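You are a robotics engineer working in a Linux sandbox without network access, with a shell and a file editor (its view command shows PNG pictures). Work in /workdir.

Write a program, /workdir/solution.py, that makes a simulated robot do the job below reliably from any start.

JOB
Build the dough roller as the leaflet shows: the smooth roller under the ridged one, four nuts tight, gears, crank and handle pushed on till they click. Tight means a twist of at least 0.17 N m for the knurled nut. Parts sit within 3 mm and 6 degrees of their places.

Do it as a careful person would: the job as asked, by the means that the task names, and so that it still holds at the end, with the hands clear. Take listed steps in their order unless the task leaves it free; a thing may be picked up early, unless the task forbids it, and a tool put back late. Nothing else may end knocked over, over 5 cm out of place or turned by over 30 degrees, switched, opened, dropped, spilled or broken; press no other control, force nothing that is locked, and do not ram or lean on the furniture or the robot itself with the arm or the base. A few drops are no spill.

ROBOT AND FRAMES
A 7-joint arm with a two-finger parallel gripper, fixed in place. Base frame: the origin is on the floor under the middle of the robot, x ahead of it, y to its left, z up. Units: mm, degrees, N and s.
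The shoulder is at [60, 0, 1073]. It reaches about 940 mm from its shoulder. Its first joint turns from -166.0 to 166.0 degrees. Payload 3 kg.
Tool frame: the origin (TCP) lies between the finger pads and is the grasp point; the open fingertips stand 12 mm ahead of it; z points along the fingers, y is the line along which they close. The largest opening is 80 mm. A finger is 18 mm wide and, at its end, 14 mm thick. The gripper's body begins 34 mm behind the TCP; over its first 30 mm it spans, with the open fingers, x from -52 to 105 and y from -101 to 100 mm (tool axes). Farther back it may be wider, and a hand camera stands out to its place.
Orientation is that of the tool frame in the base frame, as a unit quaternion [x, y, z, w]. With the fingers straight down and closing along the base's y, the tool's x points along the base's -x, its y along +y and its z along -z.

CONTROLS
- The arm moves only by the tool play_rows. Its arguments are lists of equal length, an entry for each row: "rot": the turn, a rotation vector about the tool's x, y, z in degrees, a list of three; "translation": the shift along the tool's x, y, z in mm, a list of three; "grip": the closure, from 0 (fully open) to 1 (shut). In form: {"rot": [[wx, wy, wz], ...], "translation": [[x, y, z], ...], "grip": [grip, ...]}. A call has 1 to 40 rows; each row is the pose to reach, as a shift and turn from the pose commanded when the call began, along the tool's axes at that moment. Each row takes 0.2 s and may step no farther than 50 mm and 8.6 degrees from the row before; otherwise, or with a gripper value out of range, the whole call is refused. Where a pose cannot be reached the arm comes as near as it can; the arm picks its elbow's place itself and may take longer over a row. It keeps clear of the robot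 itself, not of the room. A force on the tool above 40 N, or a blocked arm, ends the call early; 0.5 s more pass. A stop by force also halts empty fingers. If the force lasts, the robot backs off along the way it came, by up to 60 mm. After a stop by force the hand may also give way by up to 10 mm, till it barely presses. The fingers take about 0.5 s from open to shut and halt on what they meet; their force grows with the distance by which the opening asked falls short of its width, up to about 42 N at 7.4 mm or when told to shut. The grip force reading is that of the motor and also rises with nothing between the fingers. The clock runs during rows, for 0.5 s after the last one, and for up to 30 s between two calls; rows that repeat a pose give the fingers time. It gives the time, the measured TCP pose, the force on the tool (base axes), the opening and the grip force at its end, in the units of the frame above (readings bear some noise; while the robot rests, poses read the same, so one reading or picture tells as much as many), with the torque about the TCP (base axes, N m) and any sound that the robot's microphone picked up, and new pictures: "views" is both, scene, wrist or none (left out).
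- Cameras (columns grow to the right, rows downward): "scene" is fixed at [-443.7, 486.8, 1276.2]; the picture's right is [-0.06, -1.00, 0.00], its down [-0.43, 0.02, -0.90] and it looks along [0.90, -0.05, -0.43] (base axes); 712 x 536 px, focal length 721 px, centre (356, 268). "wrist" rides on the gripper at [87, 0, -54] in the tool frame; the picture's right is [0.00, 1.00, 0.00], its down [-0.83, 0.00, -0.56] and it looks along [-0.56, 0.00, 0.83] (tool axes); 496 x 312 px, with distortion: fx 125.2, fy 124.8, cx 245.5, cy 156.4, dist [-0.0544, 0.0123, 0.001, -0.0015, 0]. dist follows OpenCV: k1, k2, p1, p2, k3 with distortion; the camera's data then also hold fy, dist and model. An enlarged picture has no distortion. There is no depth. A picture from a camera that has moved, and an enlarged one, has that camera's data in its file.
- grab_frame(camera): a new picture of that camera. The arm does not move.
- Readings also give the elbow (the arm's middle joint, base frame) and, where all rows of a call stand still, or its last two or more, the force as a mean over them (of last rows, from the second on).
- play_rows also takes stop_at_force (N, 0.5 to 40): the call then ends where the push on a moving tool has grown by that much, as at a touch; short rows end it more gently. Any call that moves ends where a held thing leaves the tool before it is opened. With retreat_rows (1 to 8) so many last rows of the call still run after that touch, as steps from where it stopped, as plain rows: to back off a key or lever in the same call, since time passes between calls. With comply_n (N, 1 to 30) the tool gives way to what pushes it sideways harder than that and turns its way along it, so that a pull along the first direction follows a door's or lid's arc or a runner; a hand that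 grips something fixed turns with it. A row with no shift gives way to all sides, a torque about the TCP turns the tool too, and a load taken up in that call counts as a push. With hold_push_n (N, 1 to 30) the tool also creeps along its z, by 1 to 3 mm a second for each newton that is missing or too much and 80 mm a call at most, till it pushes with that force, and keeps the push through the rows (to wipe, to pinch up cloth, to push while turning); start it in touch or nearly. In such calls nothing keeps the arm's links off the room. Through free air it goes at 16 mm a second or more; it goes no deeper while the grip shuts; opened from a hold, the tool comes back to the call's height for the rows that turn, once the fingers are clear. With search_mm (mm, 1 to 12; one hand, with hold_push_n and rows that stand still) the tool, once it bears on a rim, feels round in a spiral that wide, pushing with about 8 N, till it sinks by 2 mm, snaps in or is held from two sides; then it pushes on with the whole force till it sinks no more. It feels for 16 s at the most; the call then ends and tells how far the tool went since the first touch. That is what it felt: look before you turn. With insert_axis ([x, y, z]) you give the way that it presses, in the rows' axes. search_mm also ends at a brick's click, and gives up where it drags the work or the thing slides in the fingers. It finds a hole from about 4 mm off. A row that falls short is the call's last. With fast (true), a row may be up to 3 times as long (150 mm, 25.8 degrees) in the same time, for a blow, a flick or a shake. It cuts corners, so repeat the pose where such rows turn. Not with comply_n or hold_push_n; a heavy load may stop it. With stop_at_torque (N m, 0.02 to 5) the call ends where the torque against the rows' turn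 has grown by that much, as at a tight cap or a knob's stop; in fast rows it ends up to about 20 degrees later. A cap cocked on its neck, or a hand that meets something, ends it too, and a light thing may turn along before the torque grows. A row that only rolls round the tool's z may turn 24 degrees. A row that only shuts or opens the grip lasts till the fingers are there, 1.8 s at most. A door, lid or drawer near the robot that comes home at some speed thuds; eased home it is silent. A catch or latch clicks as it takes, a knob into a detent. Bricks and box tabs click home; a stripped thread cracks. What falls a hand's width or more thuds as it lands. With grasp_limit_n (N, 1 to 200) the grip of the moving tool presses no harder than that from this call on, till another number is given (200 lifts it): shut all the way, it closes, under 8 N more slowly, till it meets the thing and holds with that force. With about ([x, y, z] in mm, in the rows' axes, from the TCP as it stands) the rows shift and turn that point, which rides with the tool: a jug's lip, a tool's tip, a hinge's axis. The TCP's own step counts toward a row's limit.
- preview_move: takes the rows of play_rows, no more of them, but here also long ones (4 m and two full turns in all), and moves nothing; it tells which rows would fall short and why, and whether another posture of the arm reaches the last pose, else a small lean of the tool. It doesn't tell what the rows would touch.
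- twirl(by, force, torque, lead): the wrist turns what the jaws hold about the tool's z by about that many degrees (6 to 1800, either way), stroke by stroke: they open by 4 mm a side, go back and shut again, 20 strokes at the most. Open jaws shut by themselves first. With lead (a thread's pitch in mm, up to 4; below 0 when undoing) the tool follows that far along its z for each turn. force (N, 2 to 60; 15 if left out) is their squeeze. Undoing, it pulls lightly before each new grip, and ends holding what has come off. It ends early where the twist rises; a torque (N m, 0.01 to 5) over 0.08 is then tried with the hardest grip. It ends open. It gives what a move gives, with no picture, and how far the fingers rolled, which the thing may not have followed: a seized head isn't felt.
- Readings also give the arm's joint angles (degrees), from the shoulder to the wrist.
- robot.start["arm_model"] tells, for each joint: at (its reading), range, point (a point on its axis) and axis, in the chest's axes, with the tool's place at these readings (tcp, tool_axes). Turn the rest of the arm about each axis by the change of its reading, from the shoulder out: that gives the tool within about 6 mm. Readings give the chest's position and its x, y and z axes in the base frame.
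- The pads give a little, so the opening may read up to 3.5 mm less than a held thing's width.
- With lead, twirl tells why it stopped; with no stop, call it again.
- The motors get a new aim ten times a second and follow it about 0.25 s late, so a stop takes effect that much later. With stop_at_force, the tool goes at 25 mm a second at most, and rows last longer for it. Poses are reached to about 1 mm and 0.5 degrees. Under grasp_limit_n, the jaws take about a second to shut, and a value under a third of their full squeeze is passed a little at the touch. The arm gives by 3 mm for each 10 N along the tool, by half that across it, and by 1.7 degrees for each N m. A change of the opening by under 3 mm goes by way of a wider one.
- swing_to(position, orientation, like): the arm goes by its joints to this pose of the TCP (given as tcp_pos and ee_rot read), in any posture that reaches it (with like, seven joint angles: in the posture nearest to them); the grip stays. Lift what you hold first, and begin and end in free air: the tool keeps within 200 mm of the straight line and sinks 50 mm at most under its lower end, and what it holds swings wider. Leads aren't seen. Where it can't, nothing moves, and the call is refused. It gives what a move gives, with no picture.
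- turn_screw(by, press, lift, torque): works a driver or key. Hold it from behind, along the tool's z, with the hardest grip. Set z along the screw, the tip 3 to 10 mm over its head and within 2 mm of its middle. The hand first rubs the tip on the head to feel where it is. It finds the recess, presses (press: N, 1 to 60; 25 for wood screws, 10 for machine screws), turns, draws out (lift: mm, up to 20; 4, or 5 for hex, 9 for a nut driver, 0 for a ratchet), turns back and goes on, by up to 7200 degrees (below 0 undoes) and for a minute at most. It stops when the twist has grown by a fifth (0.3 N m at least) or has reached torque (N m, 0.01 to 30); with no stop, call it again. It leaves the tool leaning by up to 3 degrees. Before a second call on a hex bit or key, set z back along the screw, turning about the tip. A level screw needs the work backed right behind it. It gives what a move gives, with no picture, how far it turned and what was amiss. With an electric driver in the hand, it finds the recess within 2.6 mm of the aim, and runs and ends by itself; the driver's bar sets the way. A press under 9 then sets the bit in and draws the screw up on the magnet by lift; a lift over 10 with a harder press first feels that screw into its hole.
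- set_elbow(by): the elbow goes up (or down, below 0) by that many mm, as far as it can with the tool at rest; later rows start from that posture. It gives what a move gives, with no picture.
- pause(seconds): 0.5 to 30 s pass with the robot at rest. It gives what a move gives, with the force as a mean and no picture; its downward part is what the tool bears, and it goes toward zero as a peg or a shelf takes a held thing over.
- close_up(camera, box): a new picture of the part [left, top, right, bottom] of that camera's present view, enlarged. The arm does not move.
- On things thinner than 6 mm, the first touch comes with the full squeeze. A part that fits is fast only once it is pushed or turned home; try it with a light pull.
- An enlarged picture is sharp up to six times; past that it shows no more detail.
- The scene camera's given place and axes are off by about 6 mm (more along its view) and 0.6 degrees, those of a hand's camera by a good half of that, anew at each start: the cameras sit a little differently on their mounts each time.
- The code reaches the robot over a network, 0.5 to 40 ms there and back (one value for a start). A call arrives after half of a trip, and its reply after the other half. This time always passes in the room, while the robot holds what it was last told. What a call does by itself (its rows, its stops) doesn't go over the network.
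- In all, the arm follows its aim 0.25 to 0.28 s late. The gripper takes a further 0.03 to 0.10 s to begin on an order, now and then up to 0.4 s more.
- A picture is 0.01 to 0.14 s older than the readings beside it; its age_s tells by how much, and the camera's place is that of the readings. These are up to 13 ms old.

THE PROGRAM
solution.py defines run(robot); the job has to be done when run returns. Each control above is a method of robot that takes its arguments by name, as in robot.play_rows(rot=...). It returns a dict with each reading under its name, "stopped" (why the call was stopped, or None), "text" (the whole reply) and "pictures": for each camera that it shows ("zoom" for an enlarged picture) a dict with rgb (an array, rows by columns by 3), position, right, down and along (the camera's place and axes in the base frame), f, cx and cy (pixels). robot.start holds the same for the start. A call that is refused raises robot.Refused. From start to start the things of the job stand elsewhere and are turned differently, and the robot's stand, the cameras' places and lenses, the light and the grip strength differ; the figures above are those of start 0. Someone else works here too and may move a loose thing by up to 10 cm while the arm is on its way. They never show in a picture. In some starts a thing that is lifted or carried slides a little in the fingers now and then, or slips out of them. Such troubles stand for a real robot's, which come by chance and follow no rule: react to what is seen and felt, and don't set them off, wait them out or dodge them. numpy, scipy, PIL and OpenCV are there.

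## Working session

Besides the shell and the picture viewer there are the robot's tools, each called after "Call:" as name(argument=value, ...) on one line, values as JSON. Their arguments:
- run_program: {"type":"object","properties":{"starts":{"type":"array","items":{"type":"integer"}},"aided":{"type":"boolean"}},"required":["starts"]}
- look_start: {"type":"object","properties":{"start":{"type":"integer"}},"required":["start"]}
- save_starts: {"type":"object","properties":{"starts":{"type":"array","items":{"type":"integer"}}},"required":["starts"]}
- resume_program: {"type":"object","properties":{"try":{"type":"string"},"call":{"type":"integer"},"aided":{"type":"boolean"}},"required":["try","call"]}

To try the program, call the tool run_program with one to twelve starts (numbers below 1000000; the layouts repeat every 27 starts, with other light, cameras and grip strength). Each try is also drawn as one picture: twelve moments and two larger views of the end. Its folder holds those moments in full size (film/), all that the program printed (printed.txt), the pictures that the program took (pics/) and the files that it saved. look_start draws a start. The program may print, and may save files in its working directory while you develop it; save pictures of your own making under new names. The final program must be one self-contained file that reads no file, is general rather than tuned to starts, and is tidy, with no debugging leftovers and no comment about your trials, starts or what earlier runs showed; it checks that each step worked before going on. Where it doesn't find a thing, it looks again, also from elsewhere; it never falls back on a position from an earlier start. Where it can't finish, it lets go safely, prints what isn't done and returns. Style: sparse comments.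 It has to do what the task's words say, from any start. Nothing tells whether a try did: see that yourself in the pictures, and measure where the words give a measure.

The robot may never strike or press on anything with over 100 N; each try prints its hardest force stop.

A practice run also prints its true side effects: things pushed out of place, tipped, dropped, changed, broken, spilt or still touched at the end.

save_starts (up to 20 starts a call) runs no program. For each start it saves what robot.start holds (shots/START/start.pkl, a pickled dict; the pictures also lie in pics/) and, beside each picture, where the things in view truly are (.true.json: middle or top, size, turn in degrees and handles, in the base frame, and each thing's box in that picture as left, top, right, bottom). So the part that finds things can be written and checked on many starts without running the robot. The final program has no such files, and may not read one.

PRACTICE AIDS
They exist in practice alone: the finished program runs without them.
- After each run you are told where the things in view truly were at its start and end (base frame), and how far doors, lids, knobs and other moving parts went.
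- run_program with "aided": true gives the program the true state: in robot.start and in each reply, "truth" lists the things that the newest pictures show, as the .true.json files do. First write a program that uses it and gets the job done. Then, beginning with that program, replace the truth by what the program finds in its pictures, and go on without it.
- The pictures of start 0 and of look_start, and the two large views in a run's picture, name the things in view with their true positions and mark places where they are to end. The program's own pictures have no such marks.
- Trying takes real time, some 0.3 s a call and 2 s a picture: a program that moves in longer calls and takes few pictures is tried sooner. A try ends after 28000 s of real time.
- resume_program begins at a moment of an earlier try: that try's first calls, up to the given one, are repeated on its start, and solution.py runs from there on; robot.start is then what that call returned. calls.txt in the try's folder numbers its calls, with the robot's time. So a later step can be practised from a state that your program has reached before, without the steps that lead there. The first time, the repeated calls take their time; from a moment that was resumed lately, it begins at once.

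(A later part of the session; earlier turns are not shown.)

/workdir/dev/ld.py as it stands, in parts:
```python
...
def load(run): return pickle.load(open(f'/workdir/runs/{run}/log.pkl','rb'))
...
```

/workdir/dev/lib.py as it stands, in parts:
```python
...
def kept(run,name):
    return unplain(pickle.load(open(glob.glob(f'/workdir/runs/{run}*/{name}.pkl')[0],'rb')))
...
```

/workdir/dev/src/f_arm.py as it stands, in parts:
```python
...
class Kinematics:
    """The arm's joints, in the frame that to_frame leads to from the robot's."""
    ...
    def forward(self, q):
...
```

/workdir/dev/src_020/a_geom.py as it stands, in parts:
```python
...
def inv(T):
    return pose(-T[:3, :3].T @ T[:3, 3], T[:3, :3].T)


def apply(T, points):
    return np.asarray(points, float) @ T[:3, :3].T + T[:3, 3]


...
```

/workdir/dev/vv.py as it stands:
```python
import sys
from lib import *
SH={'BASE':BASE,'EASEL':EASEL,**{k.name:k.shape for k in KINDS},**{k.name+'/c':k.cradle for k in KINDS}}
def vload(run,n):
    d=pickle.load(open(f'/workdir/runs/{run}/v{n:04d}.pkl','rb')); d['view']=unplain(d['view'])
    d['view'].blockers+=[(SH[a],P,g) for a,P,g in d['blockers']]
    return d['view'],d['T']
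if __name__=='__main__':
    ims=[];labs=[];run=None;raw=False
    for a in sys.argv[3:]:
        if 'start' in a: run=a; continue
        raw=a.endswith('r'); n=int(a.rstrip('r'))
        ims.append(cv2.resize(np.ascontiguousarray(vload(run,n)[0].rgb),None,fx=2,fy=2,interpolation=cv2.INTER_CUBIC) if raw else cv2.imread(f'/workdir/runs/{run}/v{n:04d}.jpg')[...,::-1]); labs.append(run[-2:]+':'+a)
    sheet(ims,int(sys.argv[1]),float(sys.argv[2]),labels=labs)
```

```bash
cd /workdir/dev; cat src/h_world.py; cat lib.py
```

```text
# ---------------------------------------------------------------- what stands where

SURE = 3.5


class Thing:
    """A part at the pose T; surety tells how much speaks against its twin."""

    def __init__(self, kind, T, surety=0.0, built=False):
        self.kind, self.shape, self.surety, self.built = kind, kind.shape, surety, built
        self.failed = []
        self.untouched = self.examined = self.free = self.tight = False
        self.put(T)

    def put(self, T):
        """Takes a new pose; a round part's turn about its axis is set level."""
        axis = self.kind.axis
        if axis is not None:
            way = T[:3, :3] @ axis
            facing = turn(Z, heading(way)) if abs(way[2]) < 0.9 else np.eye(3)
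            T = pose(T[:3, 3], align(facing @ axis, way) @ facing)
        self.T = T

    @property
    def middle(self):
        return apply(self.T, self.shape.middle)

    @property
    def corners(self):
        return apply(self.T, self.shape.corners)


def off_board(points):
    return np.maximum(BOARD[0] - points[..., :2], points[..., :2] - BOARD[1]).max(-1)


def floor_at(points, margin=2.0):
    return np.where(off_board(points) < margin, 0.0, TABLE)


def gaps(points, poses, lo, hi):
    """For each pose, the least distance from the points to boxes that ride with it."""
    least = np.full(len(poses), 99.0)
    lo, hi = (np.broadcast_to(a, (len(poses),) + a.shape[-2:]).astype(np.float32) for a in (lo, hi))
    middle, half = (lo + hi) / 2, (hi - lo) / 2
    for i in np.array_split(np.arange(len(poses)), len(poses) // 60 + 1) if len(poses) else ():
        corners = box_corners(poses[i], lo[i], hi[i]).reshape(-1, 3)
        near = points[((points > corners.min(0) - 30) & (points < corners.max(0) + 30)).all(1)]
        if len(near):
            q = (poses[i, :3, :3].transpose(0, 2, 1) @ (near.T - poses[i, :3, 3:])).astype(np.float32)
            for b in range(lo.shape[1]):
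                d = np.abs(q - middle[i, b, :, None]) - half[i, b, :, None]
                least[i] = np.minimum(least[i], np.maximum(np.maximum(d[:, 0], d[:, 1]), d[:, 2]).min(1))
    return np.minimum(least, 30)


def box_corners(poses, lo, hi):
    pick = np.array(list(itertools.product((False, True), repeat=3)))
    corners = np.where(pick, hi[..., None, :], lo[..., None, :]).reshape(len(poses), 8 * lo.shape[-2], 3)
    return corners @ poses[:, :3, :3].transpose(0, 2, 1) + poses[:, None, :3, 3]


def jaw_boxes(inner, outer):
    """The hand's boxes, with the fingers anywhere between two openings."""
    inner, outer = np.broadcast_arrays(np.atleast_1d(inner) / 2, np.atleast_1d(outer) / 2)
    lo, hi = (np.tile(corner, (len(inner), 1, 1)) for corner in hand_boxes(0).transpose(1, 0, 2))
    lo[:, [0, 2], 1] += inner[:, None]
    hi[:, [0, 2], 1] += outer[:, None]
    lo[:, [1, 3], 1] -= outer[:, None]
    hi[:, [1, 3], 1] -= inner[:, None]
    return lo, hi


class World:
    def __init__(self):
        self.base = np.eye(4)
        self.things = []
        self.cradles = []
        self.unknown = []
        self.phantoms = []

    def bodies(self, *without):
        return ([(BASE, self.base)] * (BASE not in without) + [(EASEL, np.eye(4))] + [(kind.cradle, T) for kind, T in self.cradles]
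                + [(t.shape, t.T) for t in self.things if t not in without])

    def points(self, *without):
        return np.vstack([apply(T, shape.skin) for shape, T in self.bodies(*without) + [(CLUTTER, T) for T in self.unknown]])

    def loose(self, kind=None):
        return [t for t in self.things if not t.built and kind in (None, t.kind)]

    def built(self, kind=None):
        return [t for t in self.things if t.built and kind in (None, t.kind)]

    def missing(self, kind):
        return kind.count - len(self.loose(kind)) - len(self.built(kind))

    def fixed(self):
        return [t for t in self.built() if t.kind not in (CRANK, HANDLE)]

    def work(self):
        """The base and the parts fixed on it, as one shape."""
        return joined([(BASE, np.eye(4))] + [(t.shape, inv(self.base) @ t.T) for t in self.fixed()])

    def move_base(self, T):
        D = T @ inv(self.base)
        self.base = T
        for thing in self.built():
            thing.T = D @ thing.T

    def note_cradle(self, thing):
        """A part that has not been handled tells where its cradle stands."""
        kind, T = thing.kind, thing.T
        if thing.untouched and kind.cradle and abs(T[2, 3] + kind.cradle.lo[2]) < 3.5 and abs(T[2, 0]) < 0.08:
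            self.cradles = [(k, P) for k, P in self.cradles if k is not kind or norm(P[:3, 3] - T[:3, 3]) > 30]
            self.cradles.append((kind, pose((*T[:2, 3], -kind.cradle.lo[2]), turn(Z, heading(T[:3, 0])))))

    def taken(self, kind):
        """The bodies within which no further part of this kind can lie."""
        return [(shape, T) for shape, T in self.bodies() if shape is not kind.cradle] + [(t.shape, t.T) for t in self.phantoms if t.kind is kind]

    def place(self, thing, T, surety):
        """Takes a measured pose for a loose part, and strikes out its doubles."""
        thing.put(shifted(T, max(0.0, -clearance(thing.kind, T, -4).min() - 0.5) * Z))
        thing.surety = surety
        for other in self.loose(thing.kind):
            if other is not thing and inside([(thing.shape, thing.T)], apply(other.T, thing.kind.paint), 1.0) > 0.15:
                self.things.remove(other)


def hand_room(points, poses, inner, outer):
    """The hand's least distance from the points and the work surface."""
    lo, hi = (np.broadcast_to(a, (len(poses),) + a.shape[1:]) for a in jaw_boxes(inner, outer))
    corners = box_corners(poses, lo, hi)
    room = (corners[..., 2] - floor_at(corners)).min(1) + 0.5
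    for part in (slice(0, 4), slice(4, None)):
        i = np.flatnonzero(room > 0)
        room[i] = np.minimum(room[i], gaps(points, poses[i], lo[i, part], hi[i, part]))
    return room


def load_room(points, poses, shape):
    """The least distance of a carried shape at these poses from the points."""
    return gaps(points, poses, np.array([h.min(0) for h in shape.hulls]), np.array([h.max(0) for h in shape.hulls]))


def arm_room(points, forearm):
    """The least distance of the wrist and forearm from the points and the work surface."""
    high = points[points[:, 2] > 30][::3]
    return np.minimum(cKDTree(high).query(forearm)[0], forearm[..., 2]).min(1) - 75


def at_rest(kind, T, eye):
    """The poses near T, along the line of sight, in which the part lies level on the board, the table or its cradle."""
    ups = [S[:3, :3] @ up for up, _, _ in kind.rests for S in kind.symmetry] + kind.lies
    if kind.axis is not None:
        level = T[2, :3] - (T[2, :3] @ kind.axis) * kind.axis
        ups = [kind.axis, -kind.axis] + ([unit(level)] if norm(level) > 0.5 else [])
    ups = np.unique(np.round(ups, 6) + 0.0, axis=0)
    leans = np.array([angle(T[2, :3], up) for up in ups])
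    sight, poses = T[:3, 3] - eye, []
    for up in ups[leans < min(leans.min() + 7, 40)]:
        R = align(T[:3, :3] @ up, Z) @ T[:3, :3]
        drop = -(kind.shape.corners @ R[2]).min()
        heights = {drop + float(floor_at(T[:3, 3], margin)) for margin in (-10, 10)}
        if kind.cradle and abs(up[0]) < 0.1 and (kind.axis is not None or up[2] > 0.999):
            heights.add(-kind.cradle.lo[2])
        poses += [pose(eye + sight * (z - eye[2]) / sight[2], R) for z in heights if abs(z - T[2, 3]) < 7 + 0.07 * norm(sight)]
    return [P for P in poses if clearance(kind, P, -4).min() > -4]


def clearance(kind, T, margin=0.0):
    skin = apply(T, kind.shape.skin)
    return skin[:, 2] - floor_at(skin, margin)


def refine(views, kind, T, reaches=(3, 2, 1.5, 1, 0.7), tries=0):
    """The best fit near T; lying level counts for more than leaning on the board's edge, and that for more than any other pose."""
    free = fit_pose(views, kind.shape, T, (5, 5, 4, 4, 4, 5), reaches=reaches, tries=tries)
    eye = min(views, key=lambda v: angle(v.T[:3, 2], free.T[:3, 3] - v.eye)).eye
    level = [fit_pose(views, kind.shape, P, (3, 3, 0.3, 0.2, 0.2, 5), reaches=reaches[-4:]) for P in at_rest(kind, free.T, eye)]
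    on_edge = np.ptp(floor_at(apply(free.T, kind.shape.corners))) > 0
    doubt = (0.04 if on_edge else 0.14) + 0.02 * min(abs(clearance(kind, free.T).min()), 5)
    return max(level + [free], key=lambda f: f.share - doubt * (f is free) - 0.015 * min(abs(f.T[2, 3] - T[2, 3]), 4))


def evidence(views, kind, T, rival):
    """Edges found less edges missed, among those that the rival pose would not have."""
    total, shape, to_rival = 0.0, kind.shape, inv(rival) @ T
    for view in views:
        M = view.to_camera @ T
        points, uv, normals, weights = seen_edges(view, shape, M)
        if kind.axis is None:
            own = cKDTree(shape.rows[:, :3]).query(apply(to_rival, points))[0] > 2.2
        else:
            own = ~shape.holds(apply(to_rival, points), 2.0)
        if own.any():
            scale = view.focal[0] / norm(M[:3, 3])
            offset, contrast = view.find_edges(uv[own], normals[own], max(1.5, 0.8 * scale))
            hit = np.clip((contrast - 1) / 5, 0, 1) * (np.abs(offset) < max(1.2, 0.7 * scale))
            total += min(1.0, scale / 2) * (weights[own] * (hit - 0.4)).sum()
    return total


def bore_evidence(view, T):
    """Above 0 if the handle's end that the view shows is dark in the middle only where T has the bore."""
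    eye = apply(inv(T), view.eye)
    end = np.sign(eye[0])
    rings = apply(T, [[[turn(X, a) @ (end * x, r, 0) for a in range(0, 360, 30)] for r in (1.5, 6)] for x in range(19, 27)])
    if end * unit(eye - 22.5 * end * X)[0] < 0.3 or in_view(view, rings)[1].mean() < 0.7 or view.blocked(rings[:, 0, 0]).all():
        return 0.0
    shades = np.sort(view.sample(view.smooth, view.pixels(apply(view.to_camera, rings)))[..., 0])
    ratio = (shades[:, 0, 7] / shades[:, 1, 3]).min()
    return end * np.clip(40 * (ratio - 0.85), -5, 5) * min(1.0, view.focal[0] / norm(eye) / 4) ** 2


def right_way_round(views, kind, T, trust):
    """T or its twin, and the surety of that; trust is what spoke for T before."""
    rival = T @ kind.twin
    if kind is HANDLE:
        lead = trust + sum(bore_evidence(view, T) for view in views)
    else:
        lead = trust + evidence(views, kind, T, rival) - evidence(views, kind, rival, T)
    note('  twin', kind.name, lead - trust, trust, T[2, 2])  # dev
    return T if lead >= 0 else rival, min(abs(lead), SURE)


def agreement(views, kind, T):
    return match(views, kind, T[None, :3, :3], T[None, :3, 3])[0]


def in_line(views, kind, T, P):
    """Whether a part at P would account for the colour that is seen at T."""
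    paint, back = apply(T, kind.paint), inv(P)
    shares = [kind.shape.hides(apply(back, v.eye), apply(back, 2 * paint - v.eye), 2.0).mean() for v in views if in_view(v, paint)[1].any()]
    return bool(shares) and np.mean(shares) > 0.6 or inside([(kind.shape, P)], paint, 2.0) > 0


def locate(views, kind, spots, rests, heights, world, close=None):
    """The fits of the missing parts of a kind, which clash with nothing known; close views may decide among them."""
    found, taken = [], world.taken(kind)
    for T in search(views, kind, spots, rests, heights, taken):
        fit = refine(close, kind, T, (4, 3, 2, 1.5, 1, 0.7), 4) if close else refine(views, kind, T, (3, 2, 1.5, 1))
        agreed = agreement(views, kind, fit.T)
        clear = clearance(kind, fit.T, -8).min() > -4 and inside(taken, apply(fit.T, kind.paint), 1.0) <= 0.15
        if clear and fit.share > (0.38 if agreed > 0.3 else 0.45) and agreed > 0.22:
            found.append((fit.share + agreed, fit))
    chosen = []
    for merit, fit in sorted(found, key=lambda f: -f[0]):
        if len(chosen) < world.missing(kind) and not any(in_line(views, kind, fit.T, f.T) for f in chosen):
            note('  found', kind.name, merit, fit.share, fit.T[:3, 3], fit.T[2, :3])  # dev
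            fit.T, fit.surety = right_way_round(close or views, kind, fit.T, 0.7 * (fit.T - fit.T @ kind.twin)[2, 2])
            chosen.append(fit)
    return chosen


def update(world, views, spots, heights=(0, -10), thorough=False):
    """Strikes out the loose parts that these views do not show where they were, and looks for the missing ones."""
    for thing in world.loose():
        paint = apply(thing.T, thing.kind.paint)
        clear = [v for v in views if in_view(v, paint)[1].all() and
                 not any(shape.hides(apply(inv(T), v.eye), apply(inv(T), paint)).mean() > 0.3 for shape, T in world.bodies(thing))]
        if clear and agreement(clear, thing.kind, thing.T) < 0.1:
            note('  gone', thing.kind.name, thing.T[:3, 3], agreement(clear, thing.kind, thing.T))  # dev
            world.things.remove(thing)
    world.unknown = []
    for kind in KINDS:
        if world.missing(kind):
            for fit in locate(views, kind, spots, kind.rests if thorough else kind.usual, heights, world):
                world.things.append(Thing(kind, fit.T, fit.surety))
                world.things[-1].untouched = not thorough
                world.note_cradle(world.things[-1])
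import glob,os
for _f in sorted(glob.glob('/workdir/dev/src/*.py')):
    exec(compile(open(_f).read(),_f,'exec'))
from ld import *
np.set_printoptions(precision=2,suppress=True,linewidth=170)
def draw(view,items,sc=2,crop=None):
    im=cv2.resize(np.ascontiguousarray(view.rgb),None,fx=sc,fy=sc,interpolation=cv2.INTER_CUBIC)
    for shape,T in items:
        p,uv,n,w=seen_edges(view,shape,view.to_camera@T)
        for (u,v) in (uv+.5)*sc-.5: cv2.circle(im,(int(round(u*8)),int(round(v*8))),9,(255,0,255),-1,cv2.LINE_AA,3)
    return im
def note(*a): print(*a)
def keep(*a): pass
def unplain(t):
    if isinstance(t,dict) and 'view' in t:
        v=View.__new__(View); v.cast=None; v.__dict__.update(t['view']); v._smooth=None
        v.blockers=[(hand_shape(v.hand[1]),v.hand[0],1.5)] if hasattr(v,'hand') else []
        return v
    if isinstance(t,list): return [unplain(a) for a in t]
    if isinstance(t,dict): return {k:unplain(v) for k,v in t.items()}
    return t
def kept(run,name):
    return unplain(pickle.load(open(glob.glob(f'/workdir/runs/{run}*/{name}.pkl')[0],'rb')))
import json
def truth(s):
    s=int(str(s).split('start')[-1]); L={}
    for f in glob.glob(f'/workdir/shots/{s}/pics/*.true.json'):
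        for t in json.load(open(f))['things']: L[(t['name'],tuple(t['centre']))]=t
    return list(L.values())

def survey_data(r,n=14):
    d=kept(r,'survey')
    if 'kit' in d:
        cal=kept(r,'calibration')
        for v in cal+d['views']:
            m=inv(v.given)@v.T; v.given=inv(d['kit'])@v.given; v.correct(m); v.blockers=[(b[0],inv(d['kit'])@b[1],b[2]) for b in v.blockers]
        c=board_colour(cal)
        for v in d['views']: v.cast=c
    return d['views'][:n],d.get('kit',d.get('frame'))

def pic_of(run,n,kind='zoom'):
    f=glob.glob(f'/workdir/runs/{run}/pics/{n:03d}_{kind}.png')[0]
    d=json.load(open(f[:-4]+'.json')); d['rgb']=cv2.imread(f)[...,::-1].copy(); return d
def zooms(run): return sorted(int(os.path.basename(f)[:3]) for f in glob.glob(f'/workdir/runs/{run}/pics/*_zoom.png'))
def call_map(run):
    cs=[int(l.split()[0]) for l in open(f'/workdir/runs/{run}/calls.txt') if 'close_up' in l]
    return dict(zip(cs,zooms(run)))
```

```bash
cd /workdir/dev; awk '/^#786 /,/^#791 /' ../runs/020_start29/texts.txt | grep -v "^chest\|^elbow\|^joint\|^ee_rot" | cut -c1-200; sed -n 780,815p ../runs/020_start29/texts.txt | grep -v "^chest\|^ee_rot" | cut -c1-200; python vv.py 2 0.8 020_start29 783 784 794r 806r; ls ../runs/020_start29 | grep -v "^v0" | head -30
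```

```text
#786 play_rows {'rot': (4, [-0.26, 0.08, 0.33]), 'translation': (4, [-5.88, 0.08, 3.44]), 'grip': (4, 1.0), 'stop_at_force': 6}
time_s: 1886.2
tcp_pos: [589.4, 173.9, 833.0]
wrist_force: [-0.3, 0.7, -1.0]
mean force: [-0.04, -0.16, -0.77]
moment: [-0.04, -0.02, -0.01]
grip_width: 62.7
grip_force: 42.4
stops so far: 1
#787 play_rows {'rot': (8, [0.24, -0.18, 0.13]), 'translation': (8, [-18.96, 0.05, 12.04]), 'grip': (8, 1.0), 'stop_at_force': 6}
time_s: 1887.5
tcp_pos: [583.4, 178.9, 832.5]
wrist_force: [-1.4, -2.0, 0.0]
moment: [0.03, -0.03, 0.05]
grip_width: 62.7
grip_force: 42.3
stops so far: 1
stopped in row 4: the force on the tool changed by as much as was asked; the commanded pose now lies on the row's line, as far along as the tool got
#788 play_rows {'rot': (6, [0.0, 0.0, 0.0]), 'translation': (6, [-14.57, 0.12, 9.1]), 'grip': (6, 1.0), 'stop_at_force': 12, 'comply_n': 2}
time_s: 1889.3
tcp_pos: [573.0, 188.6, 833.0]
wrist_force: [-0.8, -5.5, 0.1]
mean force: [-0.77, -4.88, -0.2]
moment: [-0.03, 0.01, 0.35]
grip_width: 62.5
grip_force: 41.8
heard: snap
stops so far: 1
#789 play_rows {'rot': (3, [0.0, 0.0, 0.0]), 'translation': (3, [0.0, 0.0, 0.0]), 'grip': (3, 0.13)}
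time_s: 1890.8
tcp_pos: [573.1, 188.5, 832.9]
wrist_force: [-0.3, -0.1, -0.7]
mean force: [0.0, -0.07, -0.1]
moment: [0.03, 0.0, 0.0]
grip_width: 69.5
grip_force: 0.1
heard: pop
stops so far: 1
#790 play_rows {'rot': (6, [0.0, 0.0, 0.0]), 'translation': (6, [42.48, 0.02, -26.38]), 'grip': (6, 0.13)}
time_s: 1892.5
tcp_pos: [607.5, 153.9, 832.5]
wrist_force: [-0.7, -0.5, 0.4]
mean force: [0.41, -0.09, -0.04]
moment: [0.03, 0.0, 0.0]
grip_width: 69.5
grip_force: 0.1
stops so far: 1
#791 play_rows {'rot': (8, [-3.6, 32.14, 0.39]), 'translation': (8, [-80.42, -28.27, -59.97]), 'grip': (8, 0.13)}
joint angles: [42.1, 40.0, 2.9, 109.3, -74.3, 1.5, -107.5]
elbow: [254.7, 179.5, 1262.8]
joints allow a turn about the tool's z of: [350.0, -100.0]
#88 play_rows {'rot': (9, [0.2, -0.14, -0.0]), 'translation': (9, [-16.09, -1.3, 26.1]), 'grip': (9, 0.26), 'stop_at_force': 7}
time_s: 171.7
tcp_pos: [462.2, 530.2, 788.1]
wrist_force: [0.1, 0.7, 0.5]
moment: [-0.03, -0.05, 0.0]
grip_width: 59.1
grip_force: 0.6
joint angles: [45.4, 43.1, -0.3, 106.8, -78.1, -0.7, -101.9]
elbow: [255.5, 195.3, 1247.2]
joints allow a turn about the tool's z of: [350.0, -110.0]
the forearm leant on something, up to 40 N
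stops so far: 1
stopped in row 7: the arm was blocked (forearm on something outside); the commanded pose is now the measured one
#89 play_rows {'rot': (7, [0.0, 0.0, 0.0]), 'translation': (7, [25.16, 0.0, -43.21]), 'grip': (7, 0.26)}
time_s: 173.6
tcp_pos: [465.1, 528.7, 838.4]
wrist_force: [-0.8, -0.2, -0.4]
mean force: [0.25, -0.28, 0.05]
moment: [0.01, -0.05, 0.0]
grip_width: 58.9
grip_force: 0.0
joint angles: [37.6, 36.3, 8.9, 112.2, -68.7, 4.2, -114.4]
elbow: [252.2, 164.2, 1279.3]
joints allow a turn about the tool's z of: [350.0, -100.0]
the forearm leant on something, up to 11 N
calls.txt
exam1045.pkl
exam1113.pkl
exam1178.pkl
exam1249.pkl
exam217.pkl
exam406.pkl
exam806.pkl
exam818.pkl
exam84.pkl
exam848.pkl
exam919.pkl
exam946.pkl
exam976.pkl
film
film.png
log.txt
pics
printed.txt
round207.pkl
round397.pkl
round74.pkl
round797.pkl
round809.pkl
round92.pkl
solution.py
survey.pkl
texts.txtTraceback (most recent call last):
  File "/workdir/dev/vv.py", line 13, in <module>
    ims.append(cv2.resize(np.ascontiguousarray(vload(run,n)[0].rgb),None,fx=2,fy=2,interpolation=cv2.INTER_CUBIC) if raw else cv2.imread(f'/workdir/runs/{run}/v{n:04d}.jpg')[...,::-1]); labs.append(run[-2:]+':'+a)
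                                               ~~~~~^^^^^^^
  File "/workdir/dev/vv.py", line 5, in vload
    d=pickle.load(open(f'/workdir/runs/{run}/v{n:04d}.pkl','rb')); d['view']=unplain(d['view'])
                  ~~~~^^^^^^^^^^^^^^^^^^^^^^^^^^^^^^^^^^^^^^^^^^
FileNotFoundError: [Errno 2] No such file or directory: '/workdir/runs/020_start29/v0806.pkl'
```

```bash
cd /workdir/dev; W=230 ./L 020_start29 | awk -F'[][ ]' '$2>=55 && $2<=125' | cut -c1-230 | head -70; cat ../runs/020_start29/printed.txt
```

```text
[55 107 152] go [-104.95 120.26 85.91] height 138.04 off (1.57 0.37) [24. 36. 22. 106. -20. 41. -41.] None
[56 107 153] look middle block 0.97 0.91 moved [-0.25 -0.08 -0.05] [-0.01 0.05 0.74]
[56 107 153] twin middle block 0.00 0.00 1.00
[56 107 153] plan middle block False 16.00 [0. 0. 0.] c0.0 tilt0 lean(+0.0 +0.0) spin145 z21 op31 sh0 | c0.0 tilt0 lean(+0.0 +0.0) spin90 z21 op31 sh0 |
[59 113 154] at grasp [-0.55 0.34 0.76] [-0.02 -0.13 0.08] None
[60 114 156] gripped 16.00 16.00 [-0.06 -0.26 0.25]
[62 116 158] hold middle block 0.95 [-0.68 -0.37 -0.47 -0.04 -0.09 -0.2] [0.47 0.35 0.35 0.44 0.5 0.59]
[64 122 162] go [-390.37 79.96 66.16] height 145.23 off (2.54 0.29) [55. 41. 17. 99. -17. 42. 36.] None
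[65 122 163] hold middle block 0.98 [-0.41 -0.06 0.17 0.02 0.04 0.13] [0.48 0.32 0.31 0.44 0.48 0.54]
[66 124 165] set down middle block [0.74 -1.69 0.58] [0.92 -1.48 -0.4] c0.0 tilt0 lean(+0.0 +0.0) spin90 z21 op31 sh0 |
[68 128 168] plan outlet ramp False 44.00 [-45. 0. 0.] c2.2 tilt30 lean(-0.0 +0.5) spin90 z25 op59 sh0 | c2.2 tilt30 lean(-0.5 +0.0) spin180 z25 op59 sh0 |
[70 133 169] go [-190.88 139.85 90.02] height 122.52 off (3.07 0.31) [55. 35. -7. 118. -33. -3. 39.] None
[71 133 170] look outlet ramp 0.72 0.91 moved [-0.01 -1.34 -0.02] [0.02 0.02 0.41]
[71 133 170] TROUBLE the outlet ramp is not where it was
[72 136 171] go [-185.02 79.75 260.] height 108.41 off (2.13 0.31) [30. 14. 24. 111. -7. 56. 5.] None
[74 136 173] found outlet ramp 1.45 0.91 [-191.08 184.39 24.95] [0. 0. 1.]
[74 136 173] twin outlet ramp 0.00 0.00 1.00
[75 138 174] go [-185.16 79.43 260.] height 260.00 off (0.62 0.30) [30. 14. 23. 111. -7. 56. 6.] None
[79 143 175] elbow (1.76 0.22) [33.5 22.3 16.6 98.2 -7.1 60.4 -89.3] [47.93 21.51 -0.01 98.05 -0.08 60.26 -93.75]
[79 143 175] go [-141.43 134.99 260.] height 260.00 off (1.76 0.22) [34. 22. 17. 98. -7. 60. -89.] None
[82 149 177] go [-240.73 123.16 260.] height 258.61 off (1.76 0.13) [61. 22. -5. 98. 2. 60. 94.] None
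[84 149 185] found outlet ramp 1.26 0.74 [-190.98 184.53 24.96] [-0. -0. 1.]
[84 149 185] twin outlet ramp 0.00 0.00 1.00
[84 149 192] found outlet ramp 1.26 0.74 [-190.98 184.54 24.96] [-0. -0. 1.]
[84 149 192] twin outlet ramp 0.00 0.00 1.00
[84 149 192] examined outlet ramp (0.74 0.74) [0.1 0.14 0.] [-0. -0. 1.]
[84 149 192] plan outlet ramp False 44.00 [-45. 0. 0.] c2.0 tilt30 lean(-0.0 +0.5) spin-90 z25 op59 sh0 | c2.0 tilt30 lean(-0.5 +0.0) spin-0 z25 op59 sh0 |
[85 168 196] go [-190.74 139.53 89.98] height 89.98 off (0.19 0.21) [38. 36. 9. 113. -68. 5. -115.] None
[86 168 196] look outlet ramp 0.97 0.91 moved [-0.11 -0.67 0.01] [0.02 0.05 0.1]
[86 168 196] twin outlet ramp 0.00 0.00 1.00
[86 168 196] plan outlet ramp False 44.00 [-45. 0. 0.] c1.8 tilt30 lean(-0.0 +0.5) spin-90 z25 op59 sh0 | c2.0 tilt30 lean(-0.5 +0.0) spin-0 z25 op59 sh0 |
[88 172 198] at grasp [-8.22 -0.18 10.76] [-0.42 0.57 0.5] stopped in row 7: the arm was blocked (forearm on something outside); the commanded pose is now the measured one
[90 180 200] go [-185.17 79.06 260.] height 106.02 off (1.42 0.16) [37. 13. 16. 111. -4. 56. 4.] None
[92 180 201] TROUBLE the fingers did not get hold of the outlet ramp
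[92 180 201] plan outlet ramp False 44.00 [-45. 0. 0.] c2.4 tilt15 lean(-0.0 +0.3) spin90 z25 op59 sh0 | c1.5 tilt15 lean(-0.2 +0.2) spin135 z25 op59 sh0 |
[94 184 202] go [-190.72 138.87 89.97] height 109.97 off (0.95 0.41) [44. 34. 7. 113. -15. 19. 18.] None
[95 184 203] look outlet ramp 0.73 0.91 moved [0.01 0.27 0.02] [0. 0.01 -0.02]
[95 184 203] twin outlet ramp 0.00 0.00 1.00
[95 184 203] plan outlet ramp False 44.00 [-45. 0. 0.] c2.5 tilt15 lean(-0.0 +0.3) spin90 z25 op59 sh0 | c1.5 tilt15 lean(-0.2 +0.2) spin135 z25 op59 sh0 |
[98 190 205] at grasp [0.84 0.81 0.54] [-0. -0.01 -0.06] None
[99 191 206] gripped 43.70 44.00 [0.01 -0.05 0.35]
[101 193 208] hold outlet ramp 0.84 [-0.71 -0.67 0.18 0.04 -0.59 0.1] [0.58 0.17 0.59 0.73 1.45 0.65]
[103 198 210] go [-198.72 87.76 70.52] height 130.32 off (2.68 0.09) [26. 34. 25. 120. -13. 17. -32.] None
[104 198 211] hold outlet ramp 0.80 [0.4 -0.01 -0.6 -0.09 -0.18 0.26] [0.57 0.17 0.54 0.7 1.43 0.65]
[105 201 212] set down outlet ramp [-2.72 -2.65 1.85] [0.35 -0.36 -2.6] c1.5 tilt15 lean(-0.2 +0.2) spin135 z25 op59 sh0 |
[107 204 214] plan outlet ramp True 44.00 [-15. 0. -3.] c0.2 tilt0 lean(+0.0 +0.0) spin135 z22 op59 sh0 | c0.6 tilt0 lean(+0.0 +0.0) spin-0 z38 op50 sh0 |
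[108 206 214] go [-219.39 109.39 87.] height 85.39 off (1.97 0.12) [36. 36. 20. 106. -18. 41. -23.] None
[109 206 215] look outlet ramp 0.88 0.91 moved [-3.09 -3.67 0.09] [0.03 0.01 0.9]
[109 206 215] twin outlet ramp 0.00 0.00 1.00
[109 206 215] plan outlet ramp True 44.00 [-15. 0. -3.] c0.2 tilt0 lean(-0.0 +0.0) spin136 z22 op59 sh0 | c0.6 tilt0 lean(+0.0 +0.0) spin-0 z38 op50 sh0 |
[112 212 216] at grasp [-0.12 0.55 0.35] [-0.11 -0.28 -0.31] None
[113 213 218] gripped 43.60 44.00 [-0.11 -0.12 0.19]
[115 215 219] hold outlet ramp 0.76 [0.04 -1.04 -0.35 -0.19 -0.73 0.03] [0.45 0.21 0.62 0.74 0.86 0.47]
[115 215 219] fit c1.3 tilt1 lean(-0.0 -0.0) spin0 z38 op50 sh0 |
[117 223 224] go [-14.5 -46.67 63.99] height 203.99 off (1.10 0.40) [27. 18. 6. 140. -3. 22. 82.] None
[118 223 224] hold outlet ramp 0.82 [-1.07 0.73 0.23 -0.25 0.75 0.2] [0.38 0.17 0.66 0.68 0.83 0.44]
[119 223 225] base now 0.92 83 [-0.37 -0.15 0.06 0.21] [0.21 0.3 0.31 0.17]
[121 226 226] before [-0.54 -0.17 10.95] 0.13 None
[122 227 227] at [-0.33 -0.24 8.85] 0.13 [-0.14 -0.14 -1.1] TOUCH
[123 228 229] at [-0.12 -1.61 0.36] 0.53 [1.56 0.02 2.55] 
[124 230 230] released 50.00 [0.55 0.92 0.3] 
Stopped: the roller crank was not found. Not done: roller crank, crank handle.
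```

```bash
cd /workdir/dev; cat src/i_plan.py
```

```text
# ---------------------------------------------------------------- planning grasps

STEEPEST = 62.0
LEAST_ROOM = 2.5


class Grasps:
    """Tool poses in a part's frame, with the width between the pads, the pinch's axis and a cost."""

    def __init__(self, poses, widths, costs):
        self.poses, self.widths, self.costs = np.array(poses), np.array(widths, float), np.array(costs, float)


def grasps_of(kind):
    if not hasattr(kind, 'grasps'):
        pad = np.array(list(itertools.product(np.linspace(-8, 8, 7), [0], np.linspace(-7, 11, 7))))
        rows, known = [], set()
        for closing, width, *grid in kind.pinches:
            poses = []
            for degrees, sign, p in itertools.product(np.arange(0, 360, kind.step), (1, -1), itertools.product(*grid)):
                ahead = turn(closing, degrees) @ across(closing)[0]
                G = pose(p, np.column_stack([np.cross(sign * closing, ahead), sign * closing, ahead]))
                keys = [row.tobytes() for row in np.round(kind.symmetry @ G, 2) + 0.0]
                if keys[0] not in known:
                    known.update(keys)
                    poses.append(G)
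            poses = np.array(poses)
            pads = [(pad + side * (width / 2 - 2.2) * Y) @ poses[:, :3, :3].transpose(0, 2, 1) + poses[:, None, :3, 3] for side in (-1, 1)]
            touch = np.minimum(*(kind.shape.holds(points).mean(1) for points in pads))
            touch /= touch.max()
            lo, hi = jaw_boxes(width, width)
            room = gaps(kind.shape.skin, poses, lo[:, 4:], hi[:, 4:])
            rows += [(G, width, 1.5 * (1 - t) ** 2 + 0.3 * (width > 70)) for G, t, r in zip(poses, touch, room) if t > 0.25 and r > 4]
        kind.grasps = Grasps(*zip(*rows))
    return kind.grasps


class Seat:
    """Where a part is to go: its poses, the way it comes from, and the distance at which it begins to enter.

    short: the distances before its place at which it may be let go. suits picks out the grasps that can do it.
    """

    def __init__(self, poses, way, mouth, short=(0,), suits=lambda G: True):
        self.poses, self.way, self.mouth, self.short, self.suits = poses, way, mouth, short, suits
        self.run = mouth + 18

    def on(self, T):
        return Seat([T @ P for P in self.poses], T[:3, :3] @ self.way, self.mouth, self.short, self.suits)


class Choice:
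    """A grasp G at the part's pose T, with the jaws' opening and the distance short of the place."""

    def __init__(self, cost, G, width, T, opening, short):
        self.cost, self.G, self.width, self.T, self.opening, self.short = cost, G, width, T, opening, short
        self.tool = T @ G

    def above(self, distance):
        return shifted(self.tool, distance * between_fingers(Z, self.tool))


class Plan:
    """A pick, and where the part then goes: to its seat, or down for a new grasp."""

    def __init__(self, cost, thing, pick, place, final):
        self.cost, self.thing, self.pick, self.place, self.final = cost, thing, pick, place, final


def between_fingers(way, tools):
    """The direction nearest to this way that runs along the pads."""
    closing = tools[..., :3, 1]
    return unit(way - (closing @ way)[..., None] * closing)


def cheapest(options):
    return min((o for o in options if o), key=lambda o: o.cost, default=None)


class Planner:
    def __init__(self, arm, world):
        self.arm, self.world = arm, world

    def choices(self, thing, seat, grasps, wanted, plays, leeway=0.0):
        """For each wanted grasp, its cheapest clear and reachable use at the seat."""
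        places = np.array([T @ S for T in seat.poses for S in thing.kind.symmetry])
        g, s = (a.ravel() for a in np.meshgrid(np.flatnonzero(wanted), np.arange(len(places))))
        tilt = np.degrees(np.arccos(np.clip(-(places[s, 2, :3] * grasps.poses[g, :3, 2]).sum(1), -1, 1)))
        g, s, tilt = (a[tilt < STEEPEST + 3 * leeway] for a in (g, s, tilt))
        if not len(g):
            return {}
        tools, widths, least = places[s] @ grasps.poses[g], grasps.widths[g], LEAST_ROOM - leeway
        lever = np.linalg.norm((places[s, :3, 3] - tools[:, :3, 3])[:, :2], axis=1)
        base = (tilt / 45) ** 2 + thing.kind.heavy * (lever / 30) ** 2
        base += 0.1 * (3 - (tools[:, :3, :3] * self.arm.T[:3, :3]).sum((1, 2)))
        if thing.kind is NUT:
            base += 3 * (np.abs(np.abs(places[s, 2, 2]) - 0.5) < 0.45)
        for T in thing.failed:
            base += 3 * (np.linalg.norm(tools[:, :3, 3] - T[:3, 3], axis=1) < 20) * ((tools[:, :3, :3] * T[:3, :3]).sum((1, 2)) > 2.8)
        points, ways = self.world.points(thing), between_fingers(seat.way, tools)

        def room_along(i, wide, distances, rises=(0,)):
            room = np.full(len(i), 99.0)
            for distance, rise in itertools.product(distances, rises):
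                j = np.flatnonzero(room > least)
                if len(j):
                    poses = shifted(tools[i[j]], distance * ways[i[j]] + rise * Z)
                    room[j] = np.minimum(room[j], hand_room(points, poses, widths[i[j]], wide[j]))
            return room

        cost, opening, short = np.full(len(g), np.inf), np.zeros(len(g)), np.zeros(len(g))
        for gap, play in itertools.product(seat.short, plays):
            extra = gap / 6 + (plays[0] - play) / 12
            i = np.flatnonzero(base + extra < cost)
            wide = np.minimum(widths[i] + play, 80)
            room = room_along(i, wide, np.linspace(gap, max(gap, seat.run), int(max(0, seat.run - gap) / 25) + 2))
            trial = np.where(room > least, base[i] + extra + (np.maximum(8 - room, 0) / 4) ** 2, np.inf)
            better = trial < cost[i]
            cost[i[better]], opening[i[better]], short[i[better]] = trial[better], wide[better], gap
        i = np.flatnonzero(np.isfinite(cost))
        rises = np.arange(30, ROD_TOP + 30 - places[0, 2, 3] - seat.run * seat.way[2], 30)
        cost[i[room_along(i, opening[i], [seat.run], rises) <= least]] = np.inf
        for d in (0, 1):
            i = np.flatnonzero(np.isfinite(cost))
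            if len(i):
                _, slack, forearm = self.arm.kinematics.solve(shifted(tools[i], np.outer(np.maximum(short[i], d * seat.run), seat.way)))
                fine = (slack > 2 - leeway) & (arm_room(points, forearm) > -5 * leeway)
                cost[i] += np.where(fine, (np.maximum(16 - slack, 0) / 14) ** 2, np.inf)
        best = {}
        for i in np.argsort(cost):
            if np.isfinite(cost[i]) and g[i] not in best:
                best[g[i]] = Choice(cost[i], grasps.poses[g[i]], widths[i], places[s[i]], opening[i], short[i])
        return best

    def picks(self, thing, T, indices, leeway=0.0, skew=0):
        """With a skew, the hand comes turned by so many degrees, and the closing fingers turn the part."""
        grasps = grasps_of(thing.kind)
        wanted = np.isin(np.arange(len(grasps.poses)), list(indices))
        if not skew:
            return self.choices(thing, Seat([T], Z, 27), grasps, wanted, (15, 7), leeway)
        skin, turned = apply(T, thing.shape.skin), pose(T[:3, 3], turn(Z, skew) @ T[:3, :3])
        return {g: c for g, c in self.choices(thing, Seat([turned], Z, 27), grasps, wanted, (36, 24)).items()
                if hand_room(skin, np.array([c.tool, c.above(20)]), c.opening, c.opening).min() > 2}

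    def fits(self, thing, seat):
        grasps = grasps_of(thing.kind)
        return self.choices(thing, seat, grasps, [seat.suits(G) for G in grasps.poses], (6,))

    def as_held(self, thing, seat, G, width):
        return self.choices(thing, seat, Grasps([G], [width], [0]), [seat.suits(G)], (6,), 2.0).get(0)

    def direct(self, thing, fits, leeway=0.0):
        """The cheapest pick from which the part can go straight to its seat."""
        costs = grasps_of(thing.kind).costs
        return cheapest(Plan(pick.cost + fits[g].cost + costs[g], thing, pick, fits[g], True)
                        for g, pick in self.picks(thing, thing.T, fits, leeway).items())

    def free_spots(self, thing, away, count=3):
        spots = np.array([(x, y, 0.0) for x in range(-390, 400, 20) for y in range(-160, 200, 20)])
        points = self.world.points(None if away else thing)
        room = cKDTree(points[points[:, 2] > 2, :2]).query(spots[:, :2])[0] - thing.shape.radius
        room = np.minimum(room, 30 + np.minimum(spots[:, :2] - BOARD[0], BOARD[1] - spots[:, :2]).min(1) - thing.shape.radius)
        distance = np.linalg.norm((spots - self.arm.kinematics.shoulder)[:, :2], axis=1)
        merit = np.minimum(room, 70) - np.maximum(np.abs(distance - 560) - 80, 0) / 2 - np.linalg.norm(spots - thing.T[:3, 3], axis=1) / 30
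        chosen = []
        for i in np.argsort(-merit):
            if len(chosen) < count and room[i] > 4 and all(norm(spots[i] - p) > 70 for p in chosen):
                chosen.append(spots[i])
        return chosen

    def resting_places(self, thing, away=False, held=False):
        """Poses in which the part can be set down, grouped by the way up: in an empty cradle, and on each firm face."""
        kind = thing.kind
        cradles = [T for k, T in self.world.cradles if k is kind and
                   all(norm(t.T[:3, 3] - T[:3, 3]) > (30 if away or t is not thing else -1 if held else 5) for t in self.world.loose())]
        ups = kind.lies or [up for up, _, _ in kind.rests if steady(kind, align(up, Z)) or kind.cradle and not cradles]
        groups, spots = [cradles] if cradles else [], self.free_spots(thing, away)
        for R in (align(up, Z) for up in ups if spots):
            F = pose((0, 0, -(kind.shape.corners @ R[2]).min()), R)
            on_end = kind.axis is not None and abs(R[2] @ kind.axis) > 0.99
            groups.append([pose(spot, turn(Z, yaw)) @ F for spot in spots for yaw in range(0, 360, 360 if on_end else 45)])
        return groups

    def staged(self, thing, fits=None, away=False, leeway=0.0, skew=0):
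        """A pick and a place to set the part down, from which it is fewer regrasps from its seat."""
        kind, grasps = thing.kind, grasps_of(thing.kind)
        groups, usable = self.resting_places(thing, away), []
        for group in groups:
            tools = (group[0] @ kind.symmetry)[:, None] @ grasps.poses
            fine = -tools[..., 2, 2] > np.cos(np.radians(STEEPEST))
            widths = np.broadcast_to(grasps.widths, fine.shape)[fine]
            fine[fine] = hand_room(np.zeros((0, 3)), tools[fine], widths, widths + 7) > LEAST_ROOM
            usable.append(fine.any(0))
        picks = self.picks(thing, thing.T, np.flatnonzero(np.any(usable, axis=0)), leeway, skew) if groups else {}
        onward = grasps.costs + [0 if fits is None else fits[g].cost if g in fits else np.inf for g in range(len(grasps.costs))]
        best = None
        for regrasps in range(1, 4):
            fresh = [i for i, u in enumerate(usable) if np.isfinite(onward[u]).any()]
            for i in fresh:
                first = sorted((g for g in picks if usable[i][g]), key=lambda g: picks[g].cost + grasps.costs[g])[:40]
                then = [g for g in np.argsort(onward) if usable[i][g] and np.isfinite(onward[g])][:30]
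                for T in groups[i] if first else ():
                    plan = cheapest(Plan(picks[g].cost + down.cost + grasps.costs[g] + 2 * regrasps, thing, picks[g], down, False)
                                    for g, down in self.picks(thing, T, first).items())
                    if plan and (not best or plan.cost < best.cost):
                        plan.cost += min((up.cost + onward[g] for g, up in self.picks(thing, T, then).items()), default=np.inf)
                        best = cheapest([best, plan]) if np.isfinite(plan.cost) else best
            if best or not fresh:
                break
            onward = np.where(np.any([usable[i] for i in fresh], axis=0), np.minimum(onward, grasps.costs + 2), onward)
        return best

    def making_room(self, thing, fits):
        """Sets aside a neighbour that keeps the fingers from this part."""
        near = [t for t in self.world.loose() if t is not thing and norm(t.middle - thing.middle) < 230]
        for other in sorted(near, key=lambda t: cKDTree(t.corners).query(apply(thing.T, thing.shape.skin))[0].min()):
            self.world.things.remove(other)
            helps = self.direct(thing, fits) or self.staged(thing, fits)
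            self.world.things.append(other)
            plan = helps and self.staged(other, away=True)
            if plan:
                return plan

    def plan(self, things, fits):
        return (cheapest(self.direct(t, fits) for t in things) or cheapest(self.staged(t, fits) for t in things)
                or cheapest(self.making_room(t, fits) for t in things)
                or cheapest(self.direct(t, fits, 2.0) or self.staged(t, fits, leeway=2.0) for t in things)
                or cheapest(self.staged(t, fits, skew=skew) for t in things if t.kind.axis is None for skew in either(10, 18)))

    def renewed(self, plan):
        """The same plan for the part's newly measured pose, if it still holds."""
        thing, old = plan.thing, plan.pick
        pick = self.choices(thing, Seat([thing.T], Z, 27), Grasps([old.G], [old.width], [0]), [True], (15, 7)).get(0)
        if pick and pick.cost < old.cost + 1 and norm(rotvec(inv(pick.tool) @ old.tool)) < 20:
            return Plan(plan.cost, thing, pick, plan.place, plan.final)

    def hemmed_in(self, steps):
        """The loose parts that the growing roller would put out of the fingers' reach."""
        world, later = self.world, World()
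        later.base, later.things, later.cradles = world.base, world.built(), world.cradles
        planner = Planner(self.arm, later)
        for i, (kind, step) in enumerate(steps):
            seat = step.on(later.built(CRANK)[0].T if kind is HANDLE else world.base)
            for thing in world.loose(kind) if i and all(k is not kind for k, _ in steps[i + 1:]) else ():
                if not thing.free and norm((thing.middle - world.base[:3, 3])[:2]) < 260:
                    fits = planner.fits(thing, seat)
                    plan = planner.direct(thing, fits)
                    thing.free = bool(plan) and plan.pick.cost < 4
                    if not thing.free:
                        yield thing, fits
            later.things.append(Thing(kind, seat.poses[0], built=True))

    def down_as_held(self, thing, G, width):
        return cheapest(self.as_held(thing, Seat(group, Z, 27), G, width) for group in self.resting_places(thing, held=True))

    def down_anyhow(self, thing, G, width):
        """A free spot where the part is let go as it hangs under an upright hand."""
        for spot in self.free_spots(thing, False):
            T = pose(spot, tool_axes(heading(spot - self.arm.kinematics.shoulder))) @ inv(G)
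            lowest = min(apply(T, thing.shape.corners)[:, 2].min(), -14.0)
            return Choice(0.0, G, width, shifted(T, -lowest * Z), min(width + 15, 80), 0)
        raise Trouble('there is no place to set the %s down' % thing.kind.name)


def steady(kind, R):
    """Whether the part stands firm when turned so."""
    corners = kind.shape.corners @ R.T
    foot = corners[corners[:, 2] < corners[:, 2].min() + 0.5, :2].astype(np.float32)
    return len(foot) > 2 and cv2.pointPolygonTest(cv2.convexHull(foot), tuple((R @ kind.shape.middle)[:2]), True) > 7


def leaflet():
    """The steps in order, with their seats on the base; the handle's seat is on the crank."""
    def on_rods(x, height, top):
        mouth = ROD_TOP - top + height
        return Seat([pose((x, 0, top - height / 2))], Z, mouth, sorted({0, *range(10, int(mouth - height - 15), 10)}))

    def axial(G):
        return abs(G[2, 2]) > 0.997 and norm(G[:2, 3]) < 1.6 and -10.5 < G[2, 3] * G[2, 2] < -5.5

    steps = [(RAMP, Seat([pose((0, RAMP_Y, PLATE + 25))], Z, PEG_TOP - PLATE)), (FEED, Seat([pose((0, FEED_Y, PLATE + 38))], Z, PEG_TOP - PLATE))]
    steps += [(TALL, on_rods(x, 55, LOWER)) for x in (-ROD_X, ROD_X)]
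    steps += [(SMOOTH, Seat([pose((0, 0, LOWER))], Z, 40, range(24, 40, 2)))]
    steps += [(MIDDLE, on_rods(x, 42, UPPER)) for x in (-ROD_X, ROD_X)]
    steps += [(RIDGED, Seat([pose((0, 0, UPPER))], Z, 10))]
    steps += [(CAP, on_rods(x, 24, CAP_TOP)) for x in (-ROD_X, ROD_X)]
    steps += [(GUARD, Seat([pose((0, 0, CAP_TOP))], Z, ROD_TOP - CAP_TOP))]
    steps += [(NUT, Seat([pose((a * ROD_X, b * ROD_Y, GUARD_TOP + 7))], Z, ROD_TOP - GUARD_TOP, suits=axial)) for a, b in SIGNS]
    steps += [(GEAR, Seat([pose((COLLAR + 6, 0, z))], X, mouth)) for z, mouth in ((LOWER, 31.5), (UPPER, 13.5))]
    steps += [(CRANK, Seat([pose((COLLAR + 12, 0, LOWER)) @ S for S in spins(X, 15)], X, 19.5, suits=lambda G: abs(G[1, 1]) > 0.9))]
    return steps + [(HANDLE, Seat([pose((17 + 22.5, -THROW, 0))], X, 28))]
```

```bash
cd /workdir/dev; cat ld.py | head -30; cat > t40.py <<'E'
from lib import *
d=kept('020_start29','survey'); F=d['frame']; print(F)
st=pickle.load(open('/workdir/shots/2/start.pkl','rb'))
print({k:v for k,v in st.items() if k in('chest position','arm_model')})
K=Kinematics(st,inv(F))
for q in ([45.4, 43.1, -0.3, 106.8, -78.1, -0.7, -101.9],[42.1, 40.0, 2.9, 109.3, -74.3, 1.5, -107.5]):
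    R,p,pts,ax=K.forward(np.array([q]))
    print(p,R[0]); print(pts[0]); print(ax[0]); print(apply(F,pts[0]))
E
python t40.py; grep -m1 -A3 "chest position" ../runs/020_start29/texts.txt; grep -l "leant" ../runs/0{14,15,16,17,18,19,20}_*/texts.txt; ls ../runs/020_start29/film
```

```text
import pickle,numpy as np,cv2,sys
def load(run): return pickle.load(open(f'/workdir/runs/{run}/log.pkl','rb'))
def pic(r): return list(r['pictures'].values())[0]
def sheet(ims,cols,sc,out='/workdir/pics/a.jpg',labels=None):
    h=max(i.shape[0] for i in ims); w=max(i.shape[1] for i in ims); o=[]
    for k,i in enumerate(ims):
        c=np.zeros((h,w,3),np.uint8); c[:i.shape[0],:i.shape[1]]=i[...,::-1]
        c=cv2.resize(c,None,fx=sc,fy=sc,interpolation=cv2.INTER_CUBIC if sc>1 else cv2.INTER_AREA)
        if labels: cv2.putText(c,str(labels[k]),(4,14),0,.5,(0,255,255),1)
        o.append(c)
    while len(o)%cols: o.append(np.zeros_like(o[0]))
    cv2.imwrite(out,np.vstack([np.hstack(o[i:i+cols]) for i in range(0,len(o),cols)]),[cv2.IMWRITE_JPEG_QUALITY,92])
[[  0.71   0.71  -0.   504.49]
 [ -0.71   0.71  -0.   291.44]
 [  0.     0.     1.   752.1 ]
 [  0.     0.     0.     1.  ]]
{'chest position': [-0.1, -0.1, 1073.0], 'arm_model': {'at': [79.36, -7.71, 1.0, 129.16, 0.15, 58.55, 80.24], 'range': [[-164.0, 164.0], [-99.0, 99.0], [-164.0, 164.0], [6.0, 174.0], [-164.0, 164.0], [-33.0, 179.0], [-209.0, 119.0]], 'point': [[60.0, 0.0, 0.0], [60.0, 0.0, 0.0], [52.2, -41.6, 313.1], [65.8, 39.0, 324.2], [128.2, 404.3, 194.2], [128.2, 404.3, 194.2], [143.1, 491.0, 87.2]], 'axis': [[0.0, 0.0, 1.0], [-0.9828, 0.1846, 0.0], [-0.0248, -0.1318, 0.991], [-0.9859, 0.1675, -0.0023], [0.1441, 0.8408, -0.5218], [-0.9856, 0.1689, -0.0001], [0.0, -0.0001, -1.0]], 'slides': [False, False, False, False, False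, False, False], 'tcp': [143.1, 491.0, -12.8], 'tool_axes': [[-1.0, -0.0006, 0.0], [-0.0006, 1.0, -0.0001], [0.0, -0.0001, -1.0]]}}
[[-198.26  138.43   34.89]] [[-0.01  1.   -0.01]
 [ 0.87  0.01  0.5 ]
 [ 0.5  -0.01 -0.87]]
[[-107.15 -519.76  322.46]
 [-107.15 -519.76  322.46]
 [-108.96 -303.19  552.49]
 [-109.19 -243.09  495.98]
 [-109.72   19.98  204.39]
 [-109.72   19.98  204.39]
 [-197.2    88.36  121.56]]
[[ 0.    0.    1.  ]
 [-1.   -0.01  0.  ]
 [-0.01  0.69  0.73]
 [-1.   -0.01 -0.  ]
 [-0.    0.5  -0.87]
 [-0.2  -0.85 -0.49]
 [-0.01  0.5  -0.87]]
[[  59.9    -0.08 1073.  ]
 [  59.9    -0.08 1073.  ]
 [ 211.45  153.72 1303.65]
 [ 254.    196.39 1247.31]
 [ 440.68  382.94  956.48]
 [ 440.68  382.94  956.48]
 [ 427.56  493.3   873.79]]
[[-188.92  139.76   56.07]] [[-0.01  1.    0.  ]
 [ 0.86  0.01  0.5 ]
 [ 0.5   0.   -0.86]]
[[-107.15 -519.76  322.46]
 [-107.15 -519.76  322.46]
 [ -97.14 -316.17  563.86]
 [ -98.36 -253.06  510.76]
 [-105.31   13.31  222.25]
 [-105.31   13.31  222.25]
 [-189.21   89.57  142.68]]
[[ 0.    0.    1.  ]
 [-1.    0.05  0.  ]
 [ 0.03  0.64  0.76]
 [-1.    0.01  0.03]
 [-0.02  0.51 -0.86]
 [-0.29 -0.83 -0.48]
 [ 0.    0.5  -0.86]]
[[  59.9    -0.08 1073.  ]
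 [  59.9    -0.08 1073.  ]
 [ 210.57  136.17 1314.99]
 [ 254.55  181.66 1262.06]
 [ 439.03  375.08  974.32]
 [ 439.03  375.08  974.32]
 [ 434.01  488.46  894.91]]
chest position: [-0.1, -0.1, 1072.9]
chest axes: [[1.0, 0.0, 0.0], [0.0, 1.0, 0.0], [0.0, 0.0, 1.0]]
#3 grab_frame {'camera': 'wrist'}

../runs/014_start1/texts.txt
../runs/015_start7/texts.txt
../runs/018_start18/texts.txt
../runs/020_start29/texts.txt
00_0s.png
01_43s.png
02_120s.png
03_212s.png
04_334s.png
05_519s.png
06_727s.png
07_1020s.png
08_1289s.png
09_1743s.png
10_2151s.png
11_2596s.pnggrep: ../runs/019_*/texts.txt: No such file or directory
```

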